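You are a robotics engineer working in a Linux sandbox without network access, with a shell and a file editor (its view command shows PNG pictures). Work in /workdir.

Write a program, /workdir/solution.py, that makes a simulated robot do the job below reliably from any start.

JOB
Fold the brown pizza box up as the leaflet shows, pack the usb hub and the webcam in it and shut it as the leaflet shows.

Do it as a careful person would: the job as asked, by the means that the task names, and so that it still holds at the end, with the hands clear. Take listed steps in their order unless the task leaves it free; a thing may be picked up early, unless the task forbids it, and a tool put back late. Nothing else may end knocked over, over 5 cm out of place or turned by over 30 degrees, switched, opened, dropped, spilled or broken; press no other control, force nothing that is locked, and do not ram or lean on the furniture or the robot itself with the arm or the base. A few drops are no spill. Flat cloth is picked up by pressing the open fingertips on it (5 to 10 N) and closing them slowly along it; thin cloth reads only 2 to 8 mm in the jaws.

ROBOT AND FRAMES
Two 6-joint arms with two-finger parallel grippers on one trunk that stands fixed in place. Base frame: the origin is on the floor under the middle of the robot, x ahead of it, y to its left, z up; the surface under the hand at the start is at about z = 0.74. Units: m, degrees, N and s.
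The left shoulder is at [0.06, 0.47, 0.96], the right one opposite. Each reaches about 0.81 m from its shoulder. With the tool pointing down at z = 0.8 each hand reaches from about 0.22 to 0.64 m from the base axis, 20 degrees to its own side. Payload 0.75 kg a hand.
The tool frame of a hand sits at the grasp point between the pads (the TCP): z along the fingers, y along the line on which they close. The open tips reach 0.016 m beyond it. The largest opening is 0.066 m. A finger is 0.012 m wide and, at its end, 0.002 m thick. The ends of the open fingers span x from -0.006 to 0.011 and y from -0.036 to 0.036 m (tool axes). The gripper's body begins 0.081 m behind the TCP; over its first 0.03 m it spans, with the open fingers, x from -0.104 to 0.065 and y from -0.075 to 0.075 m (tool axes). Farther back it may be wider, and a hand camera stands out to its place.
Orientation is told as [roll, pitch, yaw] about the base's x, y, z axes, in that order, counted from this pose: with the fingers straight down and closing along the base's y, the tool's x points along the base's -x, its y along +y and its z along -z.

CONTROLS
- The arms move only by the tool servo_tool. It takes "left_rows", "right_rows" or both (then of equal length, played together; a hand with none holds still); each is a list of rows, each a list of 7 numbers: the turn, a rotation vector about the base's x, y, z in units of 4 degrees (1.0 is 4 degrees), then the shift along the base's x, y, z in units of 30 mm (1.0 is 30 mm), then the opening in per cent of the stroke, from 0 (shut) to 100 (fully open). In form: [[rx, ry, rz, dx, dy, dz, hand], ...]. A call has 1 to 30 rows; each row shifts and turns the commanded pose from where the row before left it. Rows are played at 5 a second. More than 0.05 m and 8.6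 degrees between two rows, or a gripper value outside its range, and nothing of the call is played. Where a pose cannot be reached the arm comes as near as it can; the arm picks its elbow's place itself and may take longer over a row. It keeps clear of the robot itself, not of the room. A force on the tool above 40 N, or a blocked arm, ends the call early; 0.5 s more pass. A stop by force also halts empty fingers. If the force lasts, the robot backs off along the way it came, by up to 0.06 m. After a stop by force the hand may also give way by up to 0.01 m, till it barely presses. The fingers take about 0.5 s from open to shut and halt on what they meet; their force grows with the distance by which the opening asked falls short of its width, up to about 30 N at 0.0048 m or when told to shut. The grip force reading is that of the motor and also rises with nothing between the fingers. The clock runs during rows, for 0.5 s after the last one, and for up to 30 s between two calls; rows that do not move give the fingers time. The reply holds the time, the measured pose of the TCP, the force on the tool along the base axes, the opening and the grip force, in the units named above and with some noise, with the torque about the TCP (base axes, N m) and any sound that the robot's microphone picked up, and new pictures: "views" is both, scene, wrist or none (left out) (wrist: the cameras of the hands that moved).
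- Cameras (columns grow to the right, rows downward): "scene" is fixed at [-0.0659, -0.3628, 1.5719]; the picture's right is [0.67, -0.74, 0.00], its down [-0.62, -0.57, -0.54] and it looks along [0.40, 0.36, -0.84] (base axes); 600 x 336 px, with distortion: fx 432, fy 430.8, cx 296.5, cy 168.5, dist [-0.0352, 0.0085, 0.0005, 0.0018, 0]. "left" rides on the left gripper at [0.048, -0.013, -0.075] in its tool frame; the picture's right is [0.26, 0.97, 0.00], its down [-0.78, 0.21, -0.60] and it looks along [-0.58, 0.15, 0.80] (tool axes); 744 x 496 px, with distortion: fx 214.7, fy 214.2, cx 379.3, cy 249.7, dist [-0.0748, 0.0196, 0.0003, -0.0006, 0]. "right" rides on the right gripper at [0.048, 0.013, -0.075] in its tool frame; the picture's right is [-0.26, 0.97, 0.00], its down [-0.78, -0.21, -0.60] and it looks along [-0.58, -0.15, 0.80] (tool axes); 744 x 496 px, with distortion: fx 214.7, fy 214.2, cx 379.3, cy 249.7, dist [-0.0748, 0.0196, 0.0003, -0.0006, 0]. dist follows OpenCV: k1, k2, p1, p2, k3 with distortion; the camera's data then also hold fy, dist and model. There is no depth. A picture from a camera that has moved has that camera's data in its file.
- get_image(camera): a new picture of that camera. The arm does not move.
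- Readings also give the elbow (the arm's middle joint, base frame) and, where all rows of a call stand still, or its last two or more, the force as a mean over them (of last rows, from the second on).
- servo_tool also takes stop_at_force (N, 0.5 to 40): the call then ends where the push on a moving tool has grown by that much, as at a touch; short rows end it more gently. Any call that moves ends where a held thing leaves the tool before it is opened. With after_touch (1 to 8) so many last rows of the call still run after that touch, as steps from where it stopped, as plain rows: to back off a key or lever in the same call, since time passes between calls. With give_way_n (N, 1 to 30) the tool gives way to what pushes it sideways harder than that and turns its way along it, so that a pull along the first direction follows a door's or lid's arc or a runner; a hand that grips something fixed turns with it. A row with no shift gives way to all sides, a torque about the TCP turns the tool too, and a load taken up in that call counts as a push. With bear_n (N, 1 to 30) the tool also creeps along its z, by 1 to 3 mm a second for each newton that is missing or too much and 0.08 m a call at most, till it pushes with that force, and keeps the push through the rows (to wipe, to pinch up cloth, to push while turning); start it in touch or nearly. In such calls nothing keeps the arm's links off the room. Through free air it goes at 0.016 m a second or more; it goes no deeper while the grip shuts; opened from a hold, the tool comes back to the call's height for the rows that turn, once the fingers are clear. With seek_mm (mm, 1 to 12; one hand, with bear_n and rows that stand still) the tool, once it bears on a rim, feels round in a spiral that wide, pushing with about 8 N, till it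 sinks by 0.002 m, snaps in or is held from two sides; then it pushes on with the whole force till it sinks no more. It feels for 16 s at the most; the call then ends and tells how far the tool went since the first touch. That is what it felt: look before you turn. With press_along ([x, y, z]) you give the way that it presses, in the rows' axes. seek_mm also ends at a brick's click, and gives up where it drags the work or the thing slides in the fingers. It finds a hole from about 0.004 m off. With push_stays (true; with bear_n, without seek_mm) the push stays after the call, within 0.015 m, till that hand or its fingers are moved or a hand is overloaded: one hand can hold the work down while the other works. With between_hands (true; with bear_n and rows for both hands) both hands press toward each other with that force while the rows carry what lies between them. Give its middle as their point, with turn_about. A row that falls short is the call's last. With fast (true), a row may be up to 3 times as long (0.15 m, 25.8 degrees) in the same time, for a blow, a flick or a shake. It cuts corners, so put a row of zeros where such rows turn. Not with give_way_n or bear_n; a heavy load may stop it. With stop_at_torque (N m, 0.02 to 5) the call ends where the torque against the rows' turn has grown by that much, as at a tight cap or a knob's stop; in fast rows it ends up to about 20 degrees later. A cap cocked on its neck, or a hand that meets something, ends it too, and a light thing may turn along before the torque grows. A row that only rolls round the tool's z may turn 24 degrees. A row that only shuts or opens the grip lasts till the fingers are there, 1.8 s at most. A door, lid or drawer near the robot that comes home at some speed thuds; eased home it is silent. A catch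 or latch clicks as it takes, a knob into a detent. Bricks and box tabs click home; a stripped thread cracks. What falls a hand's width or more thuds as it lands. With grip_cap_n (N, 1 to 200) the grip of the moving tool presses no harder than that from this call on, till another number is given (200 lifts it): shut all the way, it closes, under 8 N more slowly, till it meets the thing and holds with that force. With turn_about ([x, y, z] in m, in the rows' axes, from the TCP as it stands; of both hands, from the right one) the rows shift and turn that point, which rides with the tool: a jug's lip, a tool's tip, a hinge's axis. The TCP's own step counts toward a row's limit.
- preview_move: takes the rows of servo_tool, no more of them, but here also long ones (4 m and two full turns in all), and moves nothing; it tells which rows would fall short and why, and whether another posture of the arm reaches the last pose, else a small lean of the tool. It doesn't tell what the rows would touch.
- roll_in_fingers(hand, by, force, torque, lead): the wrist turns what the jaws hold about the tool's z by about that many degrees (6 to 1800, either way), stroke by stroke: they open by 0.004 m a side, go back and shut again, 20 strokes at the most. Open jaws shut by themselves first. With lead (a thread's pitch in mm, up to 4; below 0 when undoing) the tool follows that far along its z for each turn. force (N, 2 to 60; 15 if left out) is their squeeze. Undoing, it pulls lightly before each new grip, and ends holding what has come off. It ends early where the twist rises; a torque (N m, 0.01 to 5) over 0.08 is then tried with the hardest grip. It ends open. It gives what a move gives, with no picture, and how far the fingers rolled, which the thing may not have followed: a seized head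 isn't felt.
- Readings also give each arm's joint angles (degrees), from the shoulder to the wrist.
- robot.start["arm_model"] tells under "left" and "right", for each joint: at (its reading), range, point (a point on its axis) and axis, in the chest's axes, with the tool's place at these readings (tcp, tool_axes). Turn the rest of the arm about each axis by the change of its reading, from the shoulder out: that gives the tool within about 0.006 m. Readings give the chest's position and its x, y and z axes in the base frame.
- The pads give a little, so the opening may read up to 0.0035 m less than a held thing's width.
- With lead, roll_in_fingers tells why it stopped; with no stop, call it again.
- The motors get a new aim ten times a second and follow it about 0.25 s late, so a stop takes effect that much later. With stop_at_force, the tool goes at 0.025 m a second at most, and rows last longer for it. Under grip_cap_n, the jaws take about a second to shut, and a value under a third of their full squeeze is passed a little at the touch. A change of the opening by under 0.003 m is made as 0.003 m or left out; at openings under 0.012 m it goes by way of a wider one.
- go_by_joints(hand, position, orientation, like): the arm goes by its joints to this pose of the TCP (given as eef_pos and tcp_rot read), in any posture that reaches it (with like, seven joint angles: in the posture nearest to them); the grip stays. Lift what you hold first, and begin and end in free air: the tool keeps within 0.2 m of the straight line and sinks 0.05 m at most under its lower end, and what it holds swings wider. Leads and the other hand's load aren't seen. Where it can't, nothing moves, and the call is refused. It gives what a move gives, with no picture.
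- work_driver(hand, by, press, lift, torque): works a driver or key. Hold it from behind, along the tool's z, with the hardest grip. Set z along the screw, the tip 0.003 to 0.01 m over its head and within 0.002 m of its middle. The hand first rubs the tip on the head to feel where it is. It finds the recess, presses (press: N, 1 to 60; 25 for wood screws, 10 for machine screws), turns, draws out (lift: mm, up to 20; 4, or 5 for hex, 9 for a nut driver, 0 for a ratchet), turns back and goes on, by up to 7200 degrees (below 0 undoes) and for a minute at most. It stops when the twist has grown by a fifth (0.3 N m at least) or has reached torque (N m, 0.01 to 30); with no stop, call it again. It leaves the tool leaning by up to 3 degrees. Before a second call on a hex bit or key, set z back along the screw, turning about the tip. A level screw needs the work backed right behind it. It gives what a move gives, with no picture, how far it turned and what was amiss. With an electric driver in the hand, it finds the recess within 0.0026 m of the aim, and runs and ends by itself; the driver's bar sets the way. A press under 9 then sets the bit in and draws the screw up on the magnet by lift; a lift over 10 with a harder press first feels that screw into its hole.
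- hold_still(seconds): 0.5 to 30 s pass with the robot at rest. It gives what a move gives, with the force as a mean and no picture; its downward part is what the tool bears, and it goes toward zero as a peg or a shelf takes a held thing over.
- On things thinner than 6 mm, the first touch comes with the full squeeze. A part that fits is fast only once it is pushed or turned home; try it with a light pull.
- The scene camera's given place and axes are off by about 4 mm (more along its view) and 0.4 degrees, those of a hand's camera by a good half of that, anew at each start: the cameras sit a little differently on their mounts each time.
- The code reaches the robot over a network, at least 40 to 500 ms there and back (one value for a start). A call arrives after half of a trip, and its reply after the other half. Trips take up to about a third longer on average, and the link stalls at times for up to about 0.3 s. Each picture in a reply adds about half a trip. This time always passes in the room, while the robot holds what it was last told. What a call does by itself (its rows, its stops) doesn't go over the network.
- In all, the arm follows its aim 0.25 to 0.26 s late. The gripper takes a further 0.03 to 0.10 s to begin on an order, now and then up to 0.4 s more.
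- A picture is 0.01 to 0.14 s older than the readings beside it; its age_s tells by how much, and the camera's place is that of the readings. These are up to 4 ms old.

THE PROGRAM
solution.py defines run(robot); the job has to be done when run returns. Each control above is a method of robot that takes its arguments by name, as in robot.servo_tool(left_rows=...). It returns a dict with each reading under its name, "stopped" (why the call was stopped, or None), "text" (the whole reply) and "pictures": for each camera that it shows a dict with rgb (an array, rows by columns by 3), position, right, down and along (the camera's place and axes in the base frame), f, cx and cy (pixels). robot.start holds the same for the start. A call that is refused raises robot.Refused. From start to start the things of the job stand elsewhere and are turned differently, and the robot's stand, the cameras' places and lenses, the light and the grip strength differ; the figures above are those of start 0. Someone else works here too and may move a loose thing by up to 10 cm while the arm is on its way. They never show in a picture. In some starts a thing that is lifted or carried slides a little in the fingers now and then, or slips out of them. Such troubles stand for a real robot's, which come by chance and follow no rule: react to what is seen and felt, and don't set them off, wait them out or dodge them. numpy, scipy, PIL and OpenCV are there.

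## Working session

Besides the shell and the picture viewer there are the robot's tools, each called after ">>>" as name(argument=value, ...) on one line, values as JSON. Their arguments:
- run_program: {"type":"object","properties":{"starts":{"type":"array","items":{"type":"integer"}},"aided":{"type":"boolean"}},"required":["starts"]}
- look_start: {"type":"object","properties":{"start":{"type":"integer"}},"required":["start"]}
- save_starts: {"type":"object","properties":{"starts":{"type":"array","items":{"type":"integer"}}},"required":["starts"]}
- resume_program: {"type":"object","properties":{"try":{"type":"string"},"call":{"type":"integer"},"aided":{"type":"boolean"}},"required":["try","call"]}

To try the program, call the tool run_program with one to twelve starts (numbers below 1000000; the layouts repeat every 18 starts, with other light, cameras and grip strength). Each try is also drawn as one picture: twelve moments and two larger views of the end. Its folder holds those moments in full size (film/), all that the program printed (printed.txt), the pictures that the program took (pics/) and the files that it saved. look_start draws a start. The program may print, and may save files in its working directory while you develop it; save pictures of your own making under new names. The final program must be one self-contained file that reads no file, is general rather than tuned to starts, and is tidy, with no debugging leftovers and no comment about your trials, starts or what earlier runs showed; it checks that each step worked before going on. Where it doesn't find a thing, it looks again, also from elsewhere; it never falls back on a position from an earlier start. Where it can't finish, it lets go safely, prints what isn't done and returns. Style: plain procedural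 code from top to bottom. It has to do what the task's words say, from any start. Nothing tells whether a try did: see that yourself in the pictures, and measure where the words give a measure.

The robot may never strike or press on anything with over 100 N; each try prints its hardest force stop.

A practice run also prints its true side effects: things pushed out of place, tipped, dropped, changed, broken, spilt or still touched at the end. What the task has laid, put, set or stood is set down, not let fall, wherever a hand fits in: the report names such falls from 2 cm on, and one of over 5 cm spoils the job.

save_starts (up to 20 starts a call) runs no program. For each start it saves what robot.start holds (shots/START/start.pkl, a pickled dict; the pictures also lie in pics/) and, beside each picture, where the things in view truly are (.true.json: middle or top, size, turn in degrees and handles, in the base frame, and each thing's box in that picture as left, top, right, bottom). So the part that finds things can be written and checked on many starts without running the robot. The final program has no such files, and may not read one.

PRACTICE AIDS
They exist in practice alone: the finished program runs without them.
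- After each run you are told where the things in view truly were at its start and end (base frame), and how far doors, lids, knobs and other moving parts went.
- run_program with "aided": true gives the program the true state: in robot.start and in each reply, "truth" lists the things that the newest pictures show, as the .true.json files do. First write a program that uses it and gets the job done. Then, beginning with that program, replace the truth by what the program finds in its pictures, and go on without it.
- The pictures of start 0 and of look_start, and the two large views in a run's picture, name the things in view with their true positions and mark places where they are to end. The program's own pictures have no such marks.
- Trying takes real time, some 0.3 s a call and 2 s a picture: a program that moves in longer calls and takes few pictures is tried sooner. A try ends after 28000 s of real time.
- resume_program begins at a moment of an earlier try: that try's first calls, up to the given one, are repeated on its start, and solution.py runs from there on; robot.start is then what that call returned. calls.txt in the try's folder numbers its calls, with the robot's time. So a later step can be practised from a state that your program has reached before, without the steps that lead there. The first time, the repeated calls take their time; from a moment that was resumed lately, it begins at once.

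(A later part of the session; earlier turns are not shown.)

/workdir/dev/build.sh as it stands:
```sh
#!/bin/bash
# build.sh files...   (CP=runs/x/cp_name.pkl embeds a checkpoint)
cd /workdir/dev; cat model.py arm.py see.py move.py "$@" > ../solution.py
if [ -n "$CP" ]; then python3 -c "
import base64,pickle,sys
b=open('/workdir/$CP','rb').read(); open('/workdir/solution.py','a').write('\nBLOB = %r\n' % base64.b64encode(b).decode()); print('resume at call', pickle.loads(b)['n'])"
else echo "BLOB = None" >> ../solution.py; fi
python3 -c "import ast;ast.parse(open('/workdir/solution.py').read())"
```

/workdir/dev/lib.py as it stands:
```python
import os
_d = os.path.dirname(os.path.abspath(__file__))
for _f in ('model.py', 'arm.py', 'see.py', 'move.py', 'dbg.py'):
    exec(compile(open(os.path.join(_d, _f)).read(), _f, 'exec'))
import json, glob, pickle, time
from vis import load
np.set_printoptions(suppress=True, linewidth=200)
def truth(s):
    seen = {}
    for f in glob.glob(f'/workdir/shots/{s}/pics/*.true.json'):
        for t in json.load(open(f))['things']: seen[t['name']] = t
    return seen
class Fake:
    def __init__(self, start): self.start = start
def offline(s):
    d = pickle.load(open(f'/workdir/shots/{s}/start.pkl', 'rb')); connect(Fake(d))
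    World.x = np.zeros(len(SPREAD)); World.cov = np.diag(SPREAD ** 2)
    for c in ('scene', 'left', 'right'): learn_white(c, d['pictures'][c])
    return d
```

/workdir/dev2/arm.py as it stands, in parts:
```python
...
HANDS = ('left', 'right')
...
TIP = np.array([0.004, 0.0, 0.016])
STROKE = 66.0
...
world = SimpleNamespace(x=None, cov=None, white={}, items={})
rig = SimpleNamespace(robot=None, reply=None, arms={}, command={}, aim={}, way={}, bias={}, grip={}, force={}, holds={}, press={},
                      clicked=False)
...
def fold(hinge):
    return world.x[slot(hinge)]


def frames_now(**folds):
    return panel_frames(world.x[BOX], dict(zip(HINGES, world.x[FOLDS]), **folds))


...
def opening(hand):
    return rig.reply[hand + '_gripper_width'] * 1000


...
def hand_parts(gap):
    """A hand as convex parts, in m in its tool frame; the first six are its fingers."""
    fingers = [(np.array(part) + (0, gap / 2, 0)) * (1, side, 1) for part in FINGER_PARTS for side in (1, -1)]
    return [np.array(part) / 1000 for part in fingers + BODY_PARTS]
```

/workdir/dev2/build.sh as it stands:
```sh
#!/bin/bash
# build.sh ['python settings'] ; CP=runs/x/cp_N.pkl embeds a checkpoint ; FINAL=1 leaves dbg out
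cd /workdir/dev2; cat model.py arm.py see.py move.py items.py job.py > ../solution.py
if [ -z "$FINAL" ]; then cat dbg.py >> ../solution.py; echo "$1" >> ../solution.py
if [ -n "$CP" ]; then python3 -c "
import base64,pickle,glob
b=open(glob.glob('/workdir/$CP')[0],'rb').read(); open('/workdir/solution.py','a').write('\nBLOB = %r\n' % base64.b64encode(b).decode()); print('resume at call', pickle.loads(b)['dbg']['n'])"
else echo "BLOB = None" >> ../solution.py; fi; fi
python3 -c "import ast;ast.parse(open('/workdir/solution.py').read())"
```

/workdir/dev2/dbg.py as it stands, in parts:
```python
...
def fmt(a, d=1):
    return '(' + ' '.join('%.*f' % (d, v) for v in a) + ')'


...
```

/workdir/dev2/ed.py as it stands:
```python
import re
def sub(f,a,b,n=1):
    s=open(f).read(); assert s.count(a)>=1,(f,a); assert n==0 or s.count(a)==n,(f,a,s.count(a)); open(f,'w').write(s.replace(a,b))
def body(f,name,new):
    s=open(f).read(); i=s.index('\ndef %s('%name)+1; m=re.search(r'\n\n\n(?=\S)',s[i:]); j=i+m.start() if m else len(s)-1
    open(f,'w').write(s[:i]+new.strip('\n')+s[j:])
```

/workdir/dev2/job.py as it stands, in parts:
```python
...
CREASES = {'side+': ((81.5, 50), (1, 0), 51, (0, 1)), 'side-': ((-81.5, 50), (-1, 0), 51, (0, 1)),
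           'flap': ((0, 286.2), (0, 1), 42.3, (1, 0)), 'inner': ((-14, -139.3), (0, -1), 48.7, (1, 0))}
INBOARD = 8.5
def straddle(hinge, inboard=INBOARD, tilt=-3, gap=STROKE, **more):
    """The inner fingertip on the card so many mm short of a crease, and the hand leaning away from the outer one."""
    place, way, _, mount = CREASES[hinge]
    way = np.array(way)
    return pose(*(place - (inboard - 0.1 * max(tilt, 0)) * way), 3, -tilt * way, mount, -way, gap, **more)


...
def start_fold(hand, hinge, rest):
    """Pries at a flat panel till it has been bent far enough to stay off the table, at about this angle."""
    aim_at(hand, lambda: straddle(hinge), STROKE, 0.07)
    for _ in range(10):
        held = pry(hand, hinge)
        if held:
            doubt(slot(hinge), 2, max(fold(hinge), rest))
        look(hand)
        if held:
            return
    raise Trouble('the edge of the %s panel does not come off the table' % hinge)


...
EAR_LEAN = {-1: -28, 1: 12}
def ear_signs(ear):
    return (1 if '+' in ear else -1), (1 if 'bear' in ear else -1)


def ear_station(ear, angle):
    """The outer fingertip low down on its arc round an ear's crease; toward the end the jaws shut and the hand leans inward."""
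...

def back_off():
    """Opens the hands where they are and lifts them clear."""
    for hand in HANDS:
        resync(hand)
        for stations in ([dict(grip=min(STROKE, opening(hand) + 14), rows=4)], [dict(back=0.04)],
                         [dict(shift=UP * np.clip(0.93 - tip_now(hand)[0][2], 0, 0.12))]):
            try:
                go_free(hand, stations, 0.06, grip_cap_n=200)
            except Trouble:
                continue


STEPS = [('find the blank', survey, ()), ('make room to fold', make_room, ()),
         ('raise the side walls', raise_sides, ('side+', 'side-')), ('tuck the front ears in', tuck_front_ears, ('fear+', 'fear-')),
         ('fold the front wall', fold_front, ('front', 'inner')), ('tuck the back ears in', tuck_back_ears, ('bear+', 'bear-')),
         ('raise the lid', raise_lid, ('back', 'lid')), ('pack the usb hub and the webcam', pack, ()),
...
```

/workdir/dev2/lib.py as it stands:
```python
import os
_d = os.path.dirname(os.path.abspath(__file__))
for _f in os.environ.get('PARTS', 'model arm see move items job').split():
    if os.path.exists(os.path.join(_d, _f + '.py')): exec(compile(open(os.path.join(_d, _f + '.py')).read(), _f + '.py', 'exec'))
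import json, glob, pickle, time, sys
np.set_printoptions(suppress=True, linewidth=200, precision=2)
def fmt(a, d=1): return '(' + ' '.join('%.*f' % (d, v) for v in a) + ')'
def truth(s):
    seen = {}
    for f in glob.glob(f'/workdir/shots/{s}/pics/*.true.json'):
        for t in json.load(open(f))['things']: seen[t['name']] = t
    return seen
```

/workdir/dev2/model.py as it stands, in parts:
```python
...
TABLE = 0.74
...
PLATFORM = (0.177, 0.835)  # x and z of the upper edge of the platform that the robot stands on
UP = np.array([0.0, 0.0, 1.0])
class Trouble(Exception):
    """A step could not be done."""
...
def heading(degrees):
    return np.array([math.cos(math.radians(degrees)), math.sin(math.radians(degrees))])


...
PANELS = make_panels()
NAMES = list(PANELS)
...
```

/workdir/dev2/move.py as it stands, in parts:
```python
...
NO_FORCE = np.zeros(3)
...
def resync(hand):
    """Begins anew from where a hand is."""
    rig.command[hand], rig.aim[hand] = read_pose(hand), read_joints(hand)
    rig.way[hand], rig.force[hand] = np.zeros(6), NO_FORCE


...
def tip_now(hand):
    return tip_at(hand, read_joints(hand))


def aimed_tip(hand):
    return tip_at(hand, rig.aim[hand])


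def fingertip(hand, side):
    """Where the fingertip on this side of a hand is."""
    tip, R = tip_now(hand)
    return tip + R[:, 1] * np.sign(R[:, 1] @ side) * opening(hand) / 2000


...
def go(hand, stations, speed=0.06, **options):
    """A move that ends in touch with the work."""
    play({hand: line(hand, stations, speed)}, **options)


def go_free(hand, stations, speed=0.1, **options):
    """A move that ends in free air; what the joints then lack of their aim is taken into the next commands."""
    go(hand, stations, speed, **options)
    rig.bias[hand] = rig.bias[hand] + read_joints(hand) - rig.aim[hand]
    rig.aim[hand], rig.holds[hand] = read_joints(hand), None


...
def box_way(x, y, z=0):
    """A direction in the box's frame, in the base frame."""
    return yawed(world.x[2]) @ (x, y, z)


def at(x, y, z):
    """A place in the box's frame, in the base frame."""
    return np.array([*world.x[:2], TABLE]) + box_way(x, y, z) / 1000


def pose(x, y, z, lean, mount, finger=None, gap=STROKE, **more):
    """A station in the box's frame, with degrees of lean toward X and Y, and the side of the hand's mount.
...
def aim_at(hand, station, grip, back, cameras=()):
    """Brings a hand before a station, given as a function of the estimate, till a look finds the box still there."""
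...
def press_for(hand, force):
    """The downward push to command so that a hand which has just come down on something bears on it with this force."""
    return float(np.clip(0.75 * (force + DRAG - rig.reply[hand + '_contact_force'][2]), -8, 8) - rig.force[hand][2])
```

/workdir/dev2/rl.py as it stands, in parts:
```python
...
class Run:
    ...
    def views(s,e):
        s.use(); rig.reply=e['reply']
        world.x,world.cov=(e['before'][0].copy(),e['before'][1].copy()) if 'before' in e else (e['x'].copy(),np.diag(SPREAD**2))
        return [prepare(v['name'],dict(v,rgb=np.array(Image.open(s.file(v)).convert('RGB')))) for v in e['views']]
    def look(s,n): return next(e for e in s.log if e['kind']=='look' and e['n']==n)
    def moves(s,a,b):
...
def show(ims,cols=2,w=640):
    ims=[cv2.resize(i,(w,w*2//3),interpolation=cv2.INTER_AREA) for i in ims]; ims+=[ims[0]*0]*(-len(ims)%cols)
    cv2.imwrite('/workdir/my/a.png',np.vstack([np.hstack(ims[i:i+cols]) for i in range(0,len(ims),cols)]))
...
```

```bash
cd /workdir/dev2; sed -i 's/\[:420\]/[:300]/' /tmp/t11.py; python3 /tmp/t11.py 069_start14 069_start5 069_start6 069_start7 069_start9 070_start10 070_start13 070_start17 070_start9 071_start11 071_start13 072_start19 072_start22 072_start26 072_start28 2>&1 | cut -c1-220; python3 - <<'EOF'
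import sys; sys.path.insert(0,'/workdir/dev2')
from rl import *
for name in ('072_start28','070_start10'):
    R=Run(name)
    for e in R.log:
        if e['kind']=='move' and e['reply']['stopped'] and 'left the tool' not in e['reply']['stopped']:
            print(name,e['call'],e['where'],e['reply']['stopped']); R.moves(e['call']-2,e['call']); print(e['reply']['text'][:900])
EOF
```

```text
start14: tip(29 73 17) tip(64 41 13) bear+ 87/88 tip(-26 82 14) tip(-65 38 13) bear- 90/91 p0 p0 p0 p0 p0 p0 p6 p7
start5: tip(33 67 17) tip(64 39 14) bear+ 87/88 tip(-25 80 16) tip(-65 38 15) bear- 87/89 p7 p6 p6 p6
start6: tip(30 69 16) tip(65 40 14) bear+ 89/89 tip(-24 85 13) tip(-63 40 12) bear- 87/88 p4
start7: tip(31 69 18) tip(60 35 18) bear+ 87/87 tip(-26 82 15) tip(-65 41 11) bear- 90/90 p6
start9: tip(27 76 19) tip(60 36 17) bear+ 86/87 tip(-28 81 14) tip(-65 41 11) bear- 90/90 p6
start10:
start13:
start17:
start9: tip(32 70 19) tip(61 35 17) bear+ 88/88 tip(-32 71 14) tip(-65 40 9) bear- 90/91 p8 p7 [7/7 -1/-2 14/17] [36/nan 1/-0 16/17]
start11: tip(30 70 16) tip(63 39 13) bear+ 88/88 tip(-26 83 12) tip(-65 40 11) bear- 87/88 p7 [5/7 1/-2 8/12] [36/nan 1/-0 11/12]
start13: tip(30 71 17) tip(65 39 15) bear+ 89/90 tip(-27 80 13) tip(-66 40 12) bear- 86/89 p0 p0 p5 [5/6 0/-2 8/11] [35/nan 3/-0 9/11]
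start19: tip(32 77 23) tip(57 45 20) bear+ 81/82 tip(-26 85 14) tip(-62 34 11) bear- 90/90 p0 p5 [2/2 7/7 10/11] [4/nan 23/23 11/11] [3/3 30/29 8/11] [7/6 41/42 9/11] [7/nan 43/43 10/11] [5/5 44/44 9/11] [7/6 43/44 9/11]
start22: tip(29 69 18) tip(64 38 15) bear+ 89/89 tip(-29 77 13) tip(-66 39 12) bear- 89/89 p5 [7/6 -2/-2 9/12] [35/nan 2/-0 11/13]
start26: tip(24 83 19) tip(65 40 15) bear+ 86/88 tip(-25 82 16) tip(-64 40 14) bear- 89/91 p5 [4/6 2/-2 9/12] [34/nan 6/-0 8/12]
start28: tip(31 71 17) tip(63 36 17) bear+ 89/90 tip(-22 84 15) tip(-60 42 13) bear- 86/85 p0 p0 p0 p0 p6 [2/1 7/8 11/12] [30/nan 14/16 12/12]
072_start28 77 tuck_front_ears/tuck_ear stopped in row 8 (right hand): the force on the tool passed its limit at 45 N (the readings are from after the stop); the commanded pose is now the measured one
#75 _front_ears/tuck_ear 229 r tip(67 -48 66) off(-2 2 -4) rot(-0.1 0.1 0.2) F(0 2 -5)/(0 0 0) w49.9 
   L33 r 0.87/100 box(364 84 -1)(360 87 -1 0) side+ 89/87 fear+ 84/86 fear- -10/-26
#76 ears/tuck_ear/aim_at 233 r tip(-67 -146 77) off(3 -0 9) rot(1.2 -0.6 0.1) F(5 6 -4)/(0 0 0) w65.8 
   L34 r 0.71/196 box(363 85 -2)(360 87 -1 0) fear- -10/-26
   L35 r 0.83/197 box(363 85 -2)(360 87 -1 0) fear- -24/-26
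#77 _front_ears/tuck_ear 237 r tip(-79 -119 35) off(-14 -81 19) rot(2.9 -24.1 0.1) F(3 4 -2)/(0 0 0) w65.8 stopped in row 8 (right hand): the force on the tool passed 
clock: 236.9
left_eef_pos: [0.3372, 0.1635, 0.7561]
left_tcp_rot: [1.8, -39.4, -97.5]
left_contact_force: [0.9, -0.7, 0.9]
left_moment: [0.15, -0.11, -0.01]
left_gripper_width: 0.0539
left_gripper_force: 0.1
left_joint angles: [32.1, 32.3, 0.0, 122.3, 83.2, 34.5, -140.2]
left_elbow: [0.2391, 0.3581, 1.182]
right_eef_pos: [0.2794, -0.0319, 0.7936]
right_tcp_rot: [-1.9, -29.6, 90.1]
right_contact_force: [2.8, 3.6, -2.2]
right_moment: [0.12, -0.11, -0.15]
right_gripper_width: 0.0658
right_gripper_force: 0.1
right_joint angles: [57.9, 29.8, 0.0, 108.4, 42.7, 20.3, -69.4]
right_elbow: [0.1671, -0.3002, 1.1908]
right joints allow a turn about the tool's z of: [240.0, -100.0]
chest position: [-0.0001, 0.0, 0.96]
chest axes: [[1.0, 0.0, 0.0], [0.0, 1.0, 0.0], [0.0, 0.0, 1.0]]
stops so far: 1, the hardest at 45 N
stopped in row 8 (right hand): the force on the tool passed its limit at 45 N (the r
070_start10 81 tuck_front_ears/tuck_ear stopped in row 7 (right hand): the force on the tool passed its limit at 46 N (the readings are from after the stop); the commanded pose is now the measured one
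#79 _front_ears/tuck_ear 240 r tip(69 -50 67) off(0 -0 -3) rot(0.0 0.1 0.2) F(-0 2 -6)/(0 0 0) w49.9 
   L32 r 0.86/109 box(356 87 -1)(351 89 0 0) side+ 88/85 fear+ 86/86 fear- -11/-24
#80 ears/tuck_ear/aim_at 244 r tip(-68 -142 77) off(2 3 10) rot(0.8 -0.5 0.7) F(5 6 -4)/(0 0 0) w65.9 
   L33 r 0.71/187 box(355 87 -1)(351 89 0 0) fear- -12/-24
   L34 r 0.85/187 box(355 87 -1)(351 89 0 0) fear- -22/-24
#81 _front_ears/tuck_ear 248 r tip(-78 -120 36) off(-12 -83 19) rot(3.1 -24.0 -0.3) F(3 6 -4)/(0 0 0) w65.9 stopped in row 7 (right hand): the force on the tool passed 
clock: 247.8
left_eef_pos: [0.3246, 0.167, 0.7562]
left_tcp_rot: [1.5, -39.3, -96.8]
left_contact_force: [-0.3, 2.9, 3.3]
left_moment: [0.04, 0.0, 0.02]
left_gripper_width: 0.0538
left_gripper_force: 0.1
left_joint angles: [32.8, 31.2, 0.0, 125.2, 86.6, 33.9, -142.8]
left_elbow: [0.2329, 0.3581, 1.186]
right_eef_pos: [0.2731, -0.0329, 0.7942]
right_tcp_rot: [-1.9, -29.6, 90.6]
right_contact_force: [3.5, 5.6, -3.6]
right_moment: [0.02, -0.03, -0.1]
right_gripper_width: 0.0659
right_gripper_force: 0.6
right_joint angles: [58.5, 29.2, 0.0, 109.3, 43.2, 20.0, -69.8]
right_elbow: [0.1641, -0.3011, 1.1929]
right joints allow a turn about the tool's z of: [240.0, -100.0]
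chest position: [-0.0001, 0.0001, 0.9602]
chest axes: [[1.0, 0.0001, 0.0001], [-0.0001, 1.0, 0.0], [-0.0001, 0.0, 1.0]]
stops so far: 1, the hardest at 46 N
stopped in row 7 (right hand): the force on the tool passed its limit 
070_start10 109 fold_front/raise_front stopped in row 8 (right hand): the force on the tool passed its limit at 40 N (the readings are from after the stop); the commanded pose is now the measured one
#107 front/start_fold/pry 337 r tip(1 -167 51) off(1 -3 -4) rot(-0.3 0.3 0.3) F(2 1 -6)/(0 0 0) w65.6 
   L43 r 1.00/42 box(350 90 -0)(346 90 0 0) 
#108 ld_front/raise_front 340 r tip(15 -195 37) off(5 -6 -1) rot(-1.5 -1.2 -1.4) F(6 6 -5)/(0 0 0) w45.8 
#109 ld_front/raise_front 342 r tip(12 -175 13) off(2 -126 -98) rot(-0.3 0.5 -1.5) F(1 1 1)/(0 0 0) w45.4 stopped in row 8 (right hand): the force on the tool passed 
clock: 342.0
left_eef_pos: [0.3198, 0.1563, 0.7558]
left_tcp_rot: [1.5, -40.0, -96.5]
left_contact_force: [-0.2, 0.6, 2.4]
left_moment: [0.1, -0.1, 0.12]
left_gripper_width: 0.0538
left_gripper_force: 0.0
left_joint angles: [34.6, 31.6, 0.0, 125.0, 89.4, 33.7, -143.7]
left_elbow: [0.2312, 0.3519, 1.184]
right_eef_pos: [0.3618, -0.0934, 0.7678]
right_tcp_rot: [29.7, -1.3, -1.9]
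right_contact_force: [1.4, 1.4, 1.2]
right_moment: [-0.06, 0.23, 0.03]
right_gripper_width: 0.0454
right_gripper_force: 0.1
right_joint angles: [43.3, 34.0, 0.0, 107.3, 52.5, 25.0, -0.9]
right_elbow: [0.2179, -0.321, 1.1749]
right joints allow a turn about the tool's z of: [170.0, -170.0]
chest position: [-0.0001, -0.0, 0.9602]
chest axes: [[1.0, 0.0, 0.0002], [0.0, 1.0, 0.0], [-0.0002, 0.0, 1.0]]
stops so far: 2, the hardest at 46 N
stopped in row 8 (right hand): the force on the tool passed its limit at 40 N (the
070_start10 132 fold_front/raise_front stopped in row 8 (right hand): the force on the tool passed its limit at 40 N (the readings are from after the stop); the commanded pose is now the measured one
#130 front/start_fold/pry 403 r tip(2 -166 51) off(2 -2 -4) rot(-0.1 0.1 -0.4) F(0 -0 -6)/(0 0 0) w65.9 
   L48 r 1.00/41 box(353 85 -0)(350 85 0 0) 
#131 ld_front/raise_front 405 r tip(11 -189 38) off(1 -1 -0) rot(-0.0 -0.1 -0.5) F(5 6 -6)/(0 0 0) w46.1 
#132 ld_front/raise_front 407 r tip(10 -174 13) off(-0 -126 -97) rot(0.2 0.8 -0.8) F(3 3 -0)/(0 0 0) w46.1 stopped in row 8 (right hand): the force on the tool passed 
clock: 407.4
left_eef_pos: [0.3244, 0.1535, 0.7558]
left_tcp_rot: [1.3, -40.8, -96.4]
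left_contact_force: [-1.4, 1.3, 3.3]
left_moment: [0.1, -0.19, 0.18]
left_gripper_width: 0.0538
left_gripper_force: 0.0
left_joint angles: [34.2, 32.4, 0.0, 123.9, 89.2, 34.5, -143.5]
left_elbow: [0.2339, 0.3509, 1.1819]
right_eef_pos: [0.3638, -0.098, 0.7682]
right_tcp_rot: [30.1, -1.0, -1.1]
right_contact_force: [3.5, 3.1, -0.4]
right_moment: [-0.03, 0.12, 0.18]
right_gripper_width: 0.0461
right_gripper_force: 0.0
right_joint angles: [42.3, 34.0, 0.0, 107.5, 53.7, 26.1, -3.5]
right_elbow: [0.2209, -0.324, 1.1759]
right joints allow a turn about the tool's z of: [180.0, -170.0]
chest position: [-0.0001, -0.0, 0.9602]
chest axes: [[1.0, 0.0, 0.0001], [0.0, 1.0, 0.0], [-0.0001, 0.0, 1.0]]
stops so far: 3, the hardest at 46 N
stopped in row 8 (right hand): the force on the tool passed its limit at 40 N (t
070_start10 155 fold_front/raise_front stopped in row 7 (right hand): the force on the tool passed its limit at 40 N (the readings are from after the stop); the commanded pose is now the measured one
#153 front/start_fold/pry 463 r tip(2 -167 51) off(2 -3 -4) rot(-0.5 0.2 0.1) F(1 -0 -5)/(0 0 0) w65.9 
   L54 r 0.98/41 box(355 94 -2)(351 94 -1 0) 
#154 ld_front/raise_front 466 r tip(11 -189 37) off(1 -1 -1) rot(-0.3 0.2 -0.1) F(7 5 -5)/(0 0 0) w45.8 
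#155 ld_front/raise_front 468 r tip(10 -172 13) off(-0 -126 -95) rot(0.2 0.3 -0.8) F(4 4 1)/(0 0 0) w45.8 stopped in row 7 (right hand): the force on the tool passed 
clock: 467.8
left_eef_pos: [0.326, 0.1638, 0.7559]
left_tcp_rot: [1.4, -40.6, -97.3]
left_contact_force: [-1.6, 0.3, 1.8]
left_moment: [0.1, -0.14, 0.15]
left_gripper_width: 0.0538
left_gripper_force: 0.0
left_joint angles: [32.4, 32.1, 0.0, 124.4, 87.1, 35.4, -143.9]
left_elbow: [0.2369, 0.358, 1.183]
right_eef_pos: [0.3609, -0.0867, 0.7682]
right_tcp_rot: [30.2, -1.5, -2.4]
right_contact_force: [3.8, 3.4, 0.6]
right_moment: [-0.06, 0.16, 0.17]
right_gripper_width: 0.0458
right_gripper_force: 0.1
right_joint angles: [44.1, 34.3, 0.0, 106.8, 53.4, 24.3, -0.6]
right_elbow: [0.2169, -0.318, 1.174]
right joints allow a turn about the tool's z of: [170.0, -170.0]
chest position: [-0.0001, -0.0, 0.9602]
chest axes: [[1.0, 0.0001, 0.0001], [-0.0001, 1.0, 0.0], [-0.0001, 0.0, 1.0]]
stops so far: 4, the hardest at 46 N
stopped in row 7 (right hand): the force on the tool passed its limit at 40 N
```

```bash
cd /workdir/dev2; python3 rl.py 072_start28 78 86 | cut -c1-200; python3 rl.py 072_start28 L 35 36
```

```text
#78 back_off/back_off 238 l tip(-13 68 9) off(1 -2 0) rot(0.4 -0.9 0.4) F(3 0 5)/(0 0 0) w66.0 
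#79 back_off/back_off 240 l tip(-16 95 37) off(-2 0 -2) rot(0.4 -0.6 -0.6) F(5 -3 -6)/(0 0 0) w65.8 
#80 back_off/back_off 243 l tip(-16 94 156) off(0 -1 -0) rot(-0.0 0.3 -0.2) F(0 -1 -6)/(0 0 0) w65.8 
#81 back_off/back_off 244 r tip(-79 -120 34) off(1 0 -1) rot(-0.5 -1.2 -0.1) F(2 3 -3)/(0 0 0) w65.8 
#82 back_off/back_off 246 r tip(-81 -138 71) off(-1 0 2) rot(0.2 -0.0 -0.1) F(4 7 -5)/(0 0 0) w65.8 
#83 back_off/back_off 248 r tip(-80 -137 189) off(1 1 -2) rot(-0.2 0.3 0.1) F(1 0 -4)/(0 0 0) w65.8 
#84  252 r tip(4 -223 239) off(0 2 -1) rot(-1.2 -0.1 0.9) F(-5 -6 -3)/(0 0 0) w65.8 
#85  256 l tip(12 173 291) off(0 -2 1) rot(0.2 0.5 -0.5) F(-1 0 -5)/(0 0 0) w65.8 
```

View /workdir/my/a.png

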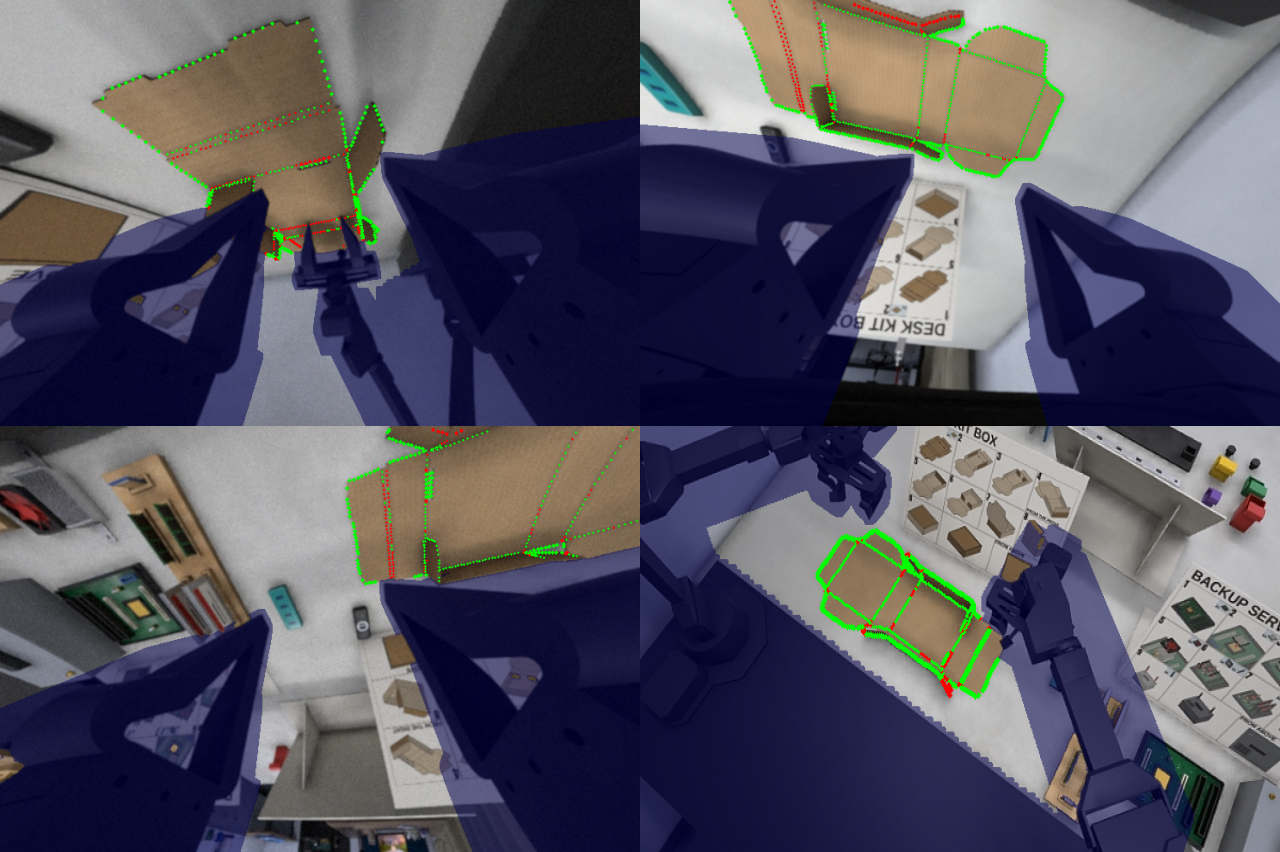

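```bash
cd /workdir/dev2; cat > /tmp/a.py <<'EOF'
import sys; sys.path.insert(0,'/workdir/dev2')
from rl import *
import itertools
# hand clearance to platform at the start station for each run's fear- tuck
for name in sys.argv[1:]:
    R=Run(name); prev=None; o=name[4:]
    for i,e in enumerate(R.log):
        if e['kind']=='look' and 'tuck_front' in e['where'] and list(e['args'])[-1]=='fear-' and len(e['args'])==3:
            world.x=e['x']; angle=min(fold('fear-'),60); s=-1
            outward = max(0, 9 - 60 * heading(angle)[1] + 44 * heading(angle - 18)[1]) if angle < 0 else 0
            st=ear_station('fear-',angle-18); tip=st['tip']+box_way(s*outward/1000,0)
            pts=tip+(np.concatenate(hand_parts(STROKE))-TIP)@st['axes'].T
            k=np.max(pts[:,::2]-PLATFORM,axis=1).argmin()
            nx=next(m for m in R.log[i:] if m['kind']=='move')
            o+=' ear %.0f/%.0f tip %s near %s dx %.0f %s|'%(angle,e['truth'].get('fear-',np.nan),fmt(tip*1000,0),fmt(pts[k]*1000,0),(e['truth']['box'][0]-world.x[0])*1000,'STOP' if nx['reply']['stopped'] else '')
    print(o)
R=Run('072_start28'); e=R.look(36); vs=R.views(e); 
ims=[np.ascontiguousarray(v['rgb'][...,::-1]) for v in vs if v['name'] in('scene',)]
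e=R.look(35); v=R.views(e)[0]; ims.append(np.ascontiguousarray(np.clip(v['rgb'][...,::-1]*2.5,0,255).astype(np.uint8)))
ims[0]=np.clip(ims[0]*1.8,0,255).astype(np.uint8)
show(ims)
EOF
python3 /tmp/a.py 070_start10 070_start13 070_start17 070_start9 071_start11 071_start13 071_start2 072_start19 072_start22 072_start26 072_start28 072_start33 072_start35
```

```text
start10 ear -22/-24 tip (273 -23 754) near (197 -90 847) dx -4 STOP| ear -25/-25 tip (267 -20 754) near (193 -87 847) dx -4 |
start13 ear -27/-29 tip (264 -15 754) near (187 -70 828) dx -9 | ear -24/-24 tip (267 -11 754) near (190 -75 847) dx -9 |
start17 ear -13/-14 tip (277 -20 754) near (201 -85 847) dx -1 |
start9 ear -12/-13 tip (275 -22 754) near (198 -86 847) dx 0 |
start11 ear -24/-24 tip (281 -25 754) near (206 -91 847) dx -7 |
start13 ear -21/-22 tip (283 -23 754) near (205 -87 847) dx -9 |
start2 ear -14/-14 tip (285 -27 754) near (209 -92 847) dx 5 |
start19 ear -11/-12 tip (286 -23 754) near (209 -87 848) dx -6 |
start22 ear -16/-17 tip (288 -16 754) near (212 -80 847) dx -10 |
start26 ear -10/-11 tip (296 -16 754) near (219 -81 848) dx 1 |
start28 ear -24/-26 tip (278 -24 754) near (202 -90 847) dx -3 STOP| ear -29/-26 tip (289 -20 754) near (215 -43 847) dx -3 |
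start33 ear -25/-26 tip (282 -16 754) near (206 -81 847) dx -7 |
start35 ear -17/-18 tip (292 -15 754) near (216 -80 847) dx -4 |
```

View /workdir/my/a.png

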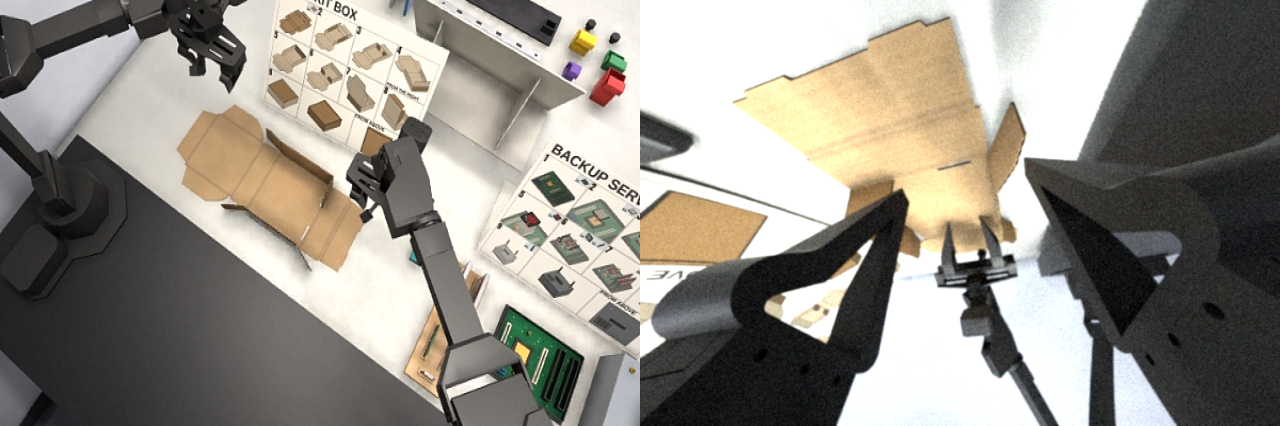

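```bash
cd /workdir/dev2; cat > /tmp/a.py <<'EOF'
import sys; sys.path.insert(0,'/workdir/dev2')
from rl import *
for name in sys.argv[1:]:
    R=Run(name); o=name[4:]; T={}
    for i,e in enumerate(R.log):
        if e['kind']=='look': T.update(e['truth'])
        if e['kind']=='look' and 'tuck_' in e['where'] and 'ear' in list(e['args'])[-1] and len(e['args'])==3:
            ear=list(e['args'])[-1]; s,ee=ear_signs(ear); side='side'+ear[-1]
            world.x=e['x'].copy(); angle=min(fold(ear),60)
            outward = max(0, 9 - 60 * heading(angle)[1] + 44 * heading(angle - 18)[1]) if angle < 0 else 0
            st=ear_station(ear,angle-18); tip=st['tip']+box_way(s*outward/1000,0)+box_way(s,0)*st['grip']/2000
            Rr,p=(f[NAMES.index(ear)] for f in frames_now(**{ear:T[ear],side:T[side]}))
            pts=np.array([p+Rr@(x,y,0)/1000 for x,y in PANELS[ear][3]])
            c=((tip-pts)@box_way(s,0)).min()*1000-1.5
            nx=next(m for m in R.log[i:] if m['kind']=='move')
            o+=' %s %.0f s%.0f/%.0f c%.1f%s|'%(ear,T[ear],fold(side),T[side],c,' STOP' if nx['reply']['stopped'] else '')
    print(o)
EOF
python3 /tmp/a.py 070_start10 070_start13 070_start17 070_start9 071_start11 071_start13 071_start2 072_start19 072_start22 072_start26 072_start28 072_start33 072_start35
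```

```text
start10 fear+ -14 s86/84 c2.7| fear- -24 s91/90 c5.4 STOP| fear- -25 s89/80 c1.6|
start13 fear+ -14 s87/76 c0.3| fear- -29 s91/91 c5.7| fear- -24 s92/91 c6.8|
start17 fear+ -14 s81/79 c0.1| fear- -14 s89/87 c5.3|
start9 fear+ -18 s82/80 c-0.1| fear- -13 s88/87 c5.3| bear+ -18 s90/90 c8.2| bear- -7 s89/89 c10.1|
start11 fear+ -14 s87/85 c3.7| fear- -24 s91/90 c6.6| bear+ -13 s89/89 c7.6| bear- -24 s90/90 c8.0|
start13 fear+ -14 s85/83 c2.8| fear- -22 s91/89 c5.9| bear+ -13 s90/89 c8.1| bear- -22 s90/90 c8.1|
start2 fear+ -14 s81/78 c-0.6| fear- -14 s88/87 c5.6| bear+ -13 s89/90 c7.9| bear- -14 s90/90 c7.8|
start19 fear+ -13 s89/87 c5.2| fear- -12 s88/86 c5.4| bear+ -13 s89/89 c7.9| bear- -13 s90/90 c8.2|
start22 fear+ -13 s89/87 c5.3| fear- -17 s89/88 c5.0| bear+ -13 s89/89 c7.9| bear- -17 s90/90 c7.7|
start26 fear+ -29 s93/91 c6.2| fear- -11 s87/86 c5.7| bear+ -29 s90/90 c7.7| bear- -11 s89/89 c8.5|
start28 fear+ -13 s89/87 c5.5| fear- -26 s91/90 c5.7 STOP| fear- -26 s89/81 c4.1| bear+ -13 s90/90 c8.4| bear- -26 s90/90 c8.1|
start33 fear+ -15 s89/88 c5.3| fear- -26 s91/90 c5.9| bear+ -15 s90/90 c7.8| bear- -26 s90/90 c8.0|
start35 fear+ -12 s88/86 c5.1| fear- -18 s90/88 c4.8| bear+ -12 s89/89 c8.0| bear- -18 s90/90 c7.8|
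```

```bash
cd /workdir/dev2; python3 /tmp/t8.py 069_start14 069_start5 069_start6 069_start7 069_start9 070_start10 070_start13 070_start17 070_start9 071_start11 071_start13 071_start2 072_start19 072_start22 072_start26 072_start28 072_start33 072_start35; python3 - <<'EOF'
import sys; sys.path.insert(0,'/workdir/dev2')
from rl import *
R=Run('072_start28')
cs=[e['call'] for e in R.log if e['kind']=='move' and 'lid/start_fold/pry' in e['where']]
R.moves(cs[0],cs[6]); print(); R.moves(cs[-6],cs[-1])
EOF
```

```text
flap FAIL 18 (-8.1 10.0 -0.1 8.8 0.0 5.4 3.2 0.8 23.4) sd (0.5 3.5 3.7 2.7 3.7 3.6 0.6 0.5 2.7)
     (3 9 4 0 1) (7 12 6 -0 1) (4 14 4 14 0) (5 12 6 1 1) (4 13 4 1 1) (5 14 5 1 1) (-5 5 -5 5 1) (-0 8 -0 8 1) (-6 5 -5 4 0) (-5 7 -4 5 2) (-2 8 -2 7 1) (-2 8 -2 7 2) (-3 8 -3 8 2) (-1 8 -1 7 1) (-2 7 -2 7 0) (-3 7 -3 7 0) (-0 8 -0 8 0) (-1 8 -0 8 0)
flap held 20 (-7.9 11.2 -0.3 6.9 -0.3 0.1 3.1 0.8 21.3) sd (0.6 3.8 3.4 3.5 3.3 0.7 0.5 0.5 2.5)
inner FAIL 5 (-9.4 7.8 -5.1 3.9 -5.0 2.5 2.7 -0.1 20.7) sd (0.8 0.8 1.8 2.5 2.0 3.3 0.3 0.3 1.9)
     (-3 6 -3 6 -0) (-3 7 -3 6 0) (-7 1 -8 -1 -1) (-5 4 -5 3 0) (-7 1 -7 -2 -0)
inner held 28 (-8.7 8.4 -4.1 3.8 -4.1 -0.8 2.5 -0.0 19.8) sd (0.9 0.9 1.1 1.7 1.2 1.7 0.4 0.4 1.3)
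side+ FAIL 10 (-7.7 6.5 -4.3 2.1 -4.4 -0.5 3.4 0.8 7.8) sd (0.7 0.8 1.3 1.2 1.4 1.2 0.6 0.6 0.8)
     (-3 3 -3 1 1) (-5 3 -5 1 2) (-4 2 -4 -3 1) (-4 2 -3 -1 1) (-6 2 -6 1 1) (-4 0 -5 -1 1) (-1 5 -1 -2 1) (-6 1 -6 -0 -0) (-5 2 -5 -1 -0) (-5 2 -6 1 1)
side+ held 17 (-7.1 7.2 -3.3 2.3 -3.4 -1.0 3.4 1.0 7.9) sd (0.8 0.9 1.0 1.2 1.1 1.5 0.6 0.7 1.6)
side- FAIL 10 (-8.6 6.2 -3.3 5.7 -2.6 5.4 2.9 0.2 23.2) sd (0.8 0.8 1.3 0.6 1.4 0.6 0.5 0.4 1.7)
     (-5 5 -4 5 -0) (-3 5 -3 6 1) (-4 6 -3 6 0) (-2 7 -1 6 0) (-2 6 -1 6 0) (-4 5 -4 5 1) (-2 6 -1 6 1) (-3 6 -2 4 -1) (-6 5 -5 5 -0) (-2 6 -1 6 -0)
side- held 18 (-8.0 6.7 -3.5 4.7 -3.3 0.6 2.7 -0.0 21.1) sd (0.7 0.7 2.5 2.7 2.5 2.4 0.6 0.5 2.1)
#142 e_lid/start_fold/pry 461 l tip(-2 309 10) off(-2 2 -3) rot(0.1 0.3 -0.0) F(1 -1 3)/(0 0 0) w57.9 
#143 e_lid/start_fold/pry 463 l tip(-0 307 3) off(-0 0 2) rot(0.2 -0.1 0.2) F(-5 2 23)/(0 0 -12) w57.8 
#144 e_lid/start_fold/pry 464 l tip(-0 308 3) off(-0 5 1) rot(0.4 0.2 0.4) F(-4 6 23)/(0 0 -11) w53.6 
#145 e_lid/start_fold/pry 470 l tip(0 308 3) off(0 5 1) rot(0.2 0.3 0.4) F(-6 6 23)/(0 0 -11) w52.2 
#146 e_lid/start_fold/pry 473 l tip(-0 299 12) off(-0 -5 -2) rot(-0.5 0.4 0.3) F(0 -0 12)/(0 0 -11) w37.0 
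#147 e_lid/start_fold/pry 477 l tip(-1 310 56) off(-1 -1 1) rot(-0.1 0.1 -0.3) F(-1 0 -5)/(0 0 0) w66.0 
   L62 l 0.96/54 box(352 45 -1)(351 46 0 0) fear+ 84/90
#148 e_lid/start_fold/pry 478 l tip(-0 307 14) off(-0 0 0) rot(0.1 -0.2 -0.3) F(1 -0 3)/(0 0 0) w58.0 

#166 e_lid/start_fold/pry 529 l tip(1 307 13) off(1 -0 -1) rot(0.0 0.2 -0.1) F(2 -2 3)/(0 0 0) w57.6 
#167 e_lid/start_fold/pry 531 l tip(0 308 3) off(0 1 2) rot(-0.1 -0.3 0.2) F(-2 1 21)/(0 0 -12) w57.4 
#168 e_lid/start_fold/pry 533 l tip(0 308 3) off(0 6 1) rot(0.1 -0.1 0.6) F(-5 8 20)/(0 0 -12) w46.9 
#169 e_lid/start_fold/pry 539 l tip(0 306 3) off(0 4 1) rot(0.0 -0.1 0.6) F(-2 5 19)/(0 0 -12) w43.9 
#170 e_lid/start_fold/pry 541 l tip(-0 304 13) off(-0 4 2) rot(0.1 0.7 1.1) F(-5 6 22)/(0 0 -12) w42.8 
#171 e_lid/start_fold/pry 545 l tip(-0 311 57) off(-0 -0 2) rot(-0.4 0.1 0.0) F(0 -0 -6)/(0 0 0) w66.0 
   L66 l 1.00/51 box(352 47 -1)(351 49 -1 0) fear+ 84/90
```

```bash
cd /workdir/dev2; python3 - <<'EOF'
from ed import *
body('job.py','pry','''
def pry(hand, hinge, lean):
    """Starts a fold: the inner fingertip pins the card by the crease, the outer one nips the panel's edge, and the hand rolls.

    Tells whether the edge stayed in the jaws."""
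    place, way, width, _ = CREASES[hinge]
    out, top, wide = box_way(*way), 27 if hinge == 'inner' else 24, min(STROKE, width + INBOARD + 7)

    def past_crease(finger):
        return (fingertip(hand, finger * out) - at(*place, 3)) @ out * 1000
    inboard, stations = INBOARD, []
    go_free(hand, [straddle(hinge, inboard, lean, wide, back=0.012)])
    for _ in range(3):
        stations += [straddle(hinge, inboard, lean, wide, back=0.008, speed=0.08), straddle(hinge, inboard, lean, wide, speed=0.04)]
        go(hand, stations + [dict(force=-12 * UP, rows=3)])
        if abs(past_crease(-1) + INBOARD) < 3.5:
            break
        inboard, stations = inboard + 0.8 * (past_crease(-1) + INBOARD), [dict(force=NO_FORCE, rows=2), dict(back=0.008)]
    meet, press = width - past_crease(-1), max(11, press_for(hand, 12))
    closing = [straddle(hinge, inboard, lean, gap, grip=gap - 1) for gap in np.arange(meet, wide - 2.5, 6)[::-1]]
    go(hand, [dict(force=-press * UP)] + closing, grip_cap_n=200)
    for pull in (0, 7, 14):
        go(hand, [dict(grip=meet - 13, force=-pull * out - press * UP), dict(rows=2)], grip_cap_n=8)
        if past_crease(1) < width + 2:
            break
    roll = [straddle(hinge, inboard, tilt, opening(hand), grip=meet - 13, force=(0, 0, -press)) for tilt in np.linspace(0, top, 7)]
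    go(hand, roll + [dict(rows=2)], 0.12)
    held, gaps = rig.reply[hand + '_gripper_force'] > 2.5, np.linspace(opening(hand), STROKE, 4)
    stations = [straddle(hinge, inboard, top, gap, grip=last, force=(0, 0, 4 - press)) for gap, last in zip([*gaps[1:], STROKE], gaps)]
    stations += [straddle(hinge, inboard, tilt) for tilt in np.linspace(top, 0, 5)[1:]]
    go(hand, stations + [dict(force=NO_FORCE, rows=2), dict(back=0.012), dict(back=0.04, speed=0.1)], 0.16, grip_cap_n=200, see=True)
    return held
''')
sub('job.py',"""    for _ in range(10):
        held = pry(hand, hinge)
""","""    for attempt in range(10):
        held = pry(hand, hinge, -3 - attempt % 3)
""")
body('job.py','tuck_ear','''
def ear_start(ear):
    """The station behind an ear; the outer finger comes down well clear of an ear that stands open."""
    station, out = ear_station(ear, min(fold(ear), 60) - 18), box_way(ear_signs(ear)[0], 0)
    R, p = (frame[NAMES.index(ear)] for frame in frames_now())
    corners = p + np.array(PANELS[ear][3]) @ R[:, :2].T / 1000
    lack = np.max((corners - station['tip']) @ out) - station['grip'] / 2000 + 0.013
    return dict(station, shift=np.clip(lack, 0, 0.012) * (fold(ear) < 10) * out)


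def tuck_ear(hand, ear):
    """Pushes an ear round its crease, and then sets its side wall upright again. A back ear must be square to let the back wall rise."""
    (s, e), side = ear_signs(ear), 'side' + ear[-1]
    for attempt in range(5):
        if fold(ear) > (76 if e < 0 else 88.5 - 2 * attempt):
            return
        aim_at(hand, lambda: ear_start(ear), STROKE, 0.06)
        look(hand, **{ear: fold(ear)})
        go(hand, [ear_start(ear)] + [ear_station(ear, a) for a in [*np.arange(min(fold(ear), 60) - 7, 162, 11), 162]] + [dict(rows=2)])
        lag = np.clip(aimed_tip(hand)[0] - tip_now(hand)[0], -0.008, 0.008) * (1, 1, 0)
        go(hand, [dict(shift=lag, rows=2), dict(rows=4 + 3 * e + 6 * attempt)])
        home = [ear_station(ear, angle) for angle in range(147, 55, -15)] + [dict(back=0.06)]
        nudge = [pose(s * x, e * 50, z, (0, EAR_LEAN[e]), (0, 1), (s, 0), 50) for x, z in ((100, 65), (100, 36), (79, 36), (94, 36), (94, 70))]
        go_free(hand, home + nudge, 0.08, see=True)
        look(hand, **{side: 87, ear: 85})
    raise Trouble('an ear does not stay folded')
''')
EOF
python3 dry.py 10 0 2>&1 | tail -12
```

```text
10 calls 204 pics 76 time 601 w->(300 -200 0) u->(382 42 90) w->(328 42 90)
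0 calls 200 pics 75 time 592 u->(382 42 90) w->(328 42 90)
```

```bash
cd /workdir/dev2; python3 - <<'EOF'
from ed import *
body('job.py','back_off','''
def back_off():
    """Sets down what a hand carries, opens the hands and lifts them clear."""
    for hand in HANDS:
        resync(hand)
        if rig.grip[hand] == 0 and opening(hand) > 12:
            with contextlib.suppress(Trouble):
                go(hand, [dict(shift=UP * min(0, TABLE + 0.007 - tip_now(hand)[0][2]))], stop_at_force=15)
        with contextlib.suppress(Trouble):
            go_free(hand, [dict(grip=min(STROKE, opening(hand) + 14), rows=4)], grip_cap_n=200)
        with contextlib.suppress(Trouble):
            go_free(hand, [dict(back=0.04)], 0.06)
        with contextlib.suppress(Trouble):
            go_free(hand, [dict(shift=UP * np.clip(0.93 - tip_now(hand)[0][2], 0, 0.12))], 0.06)
''')
sub('model.py','import itertools','import contextlib\nimport itertools')
EOF
./build.sh 'GUARD=0; STOP_AT_TROUBLE=False'
```

```text
(no output)
```

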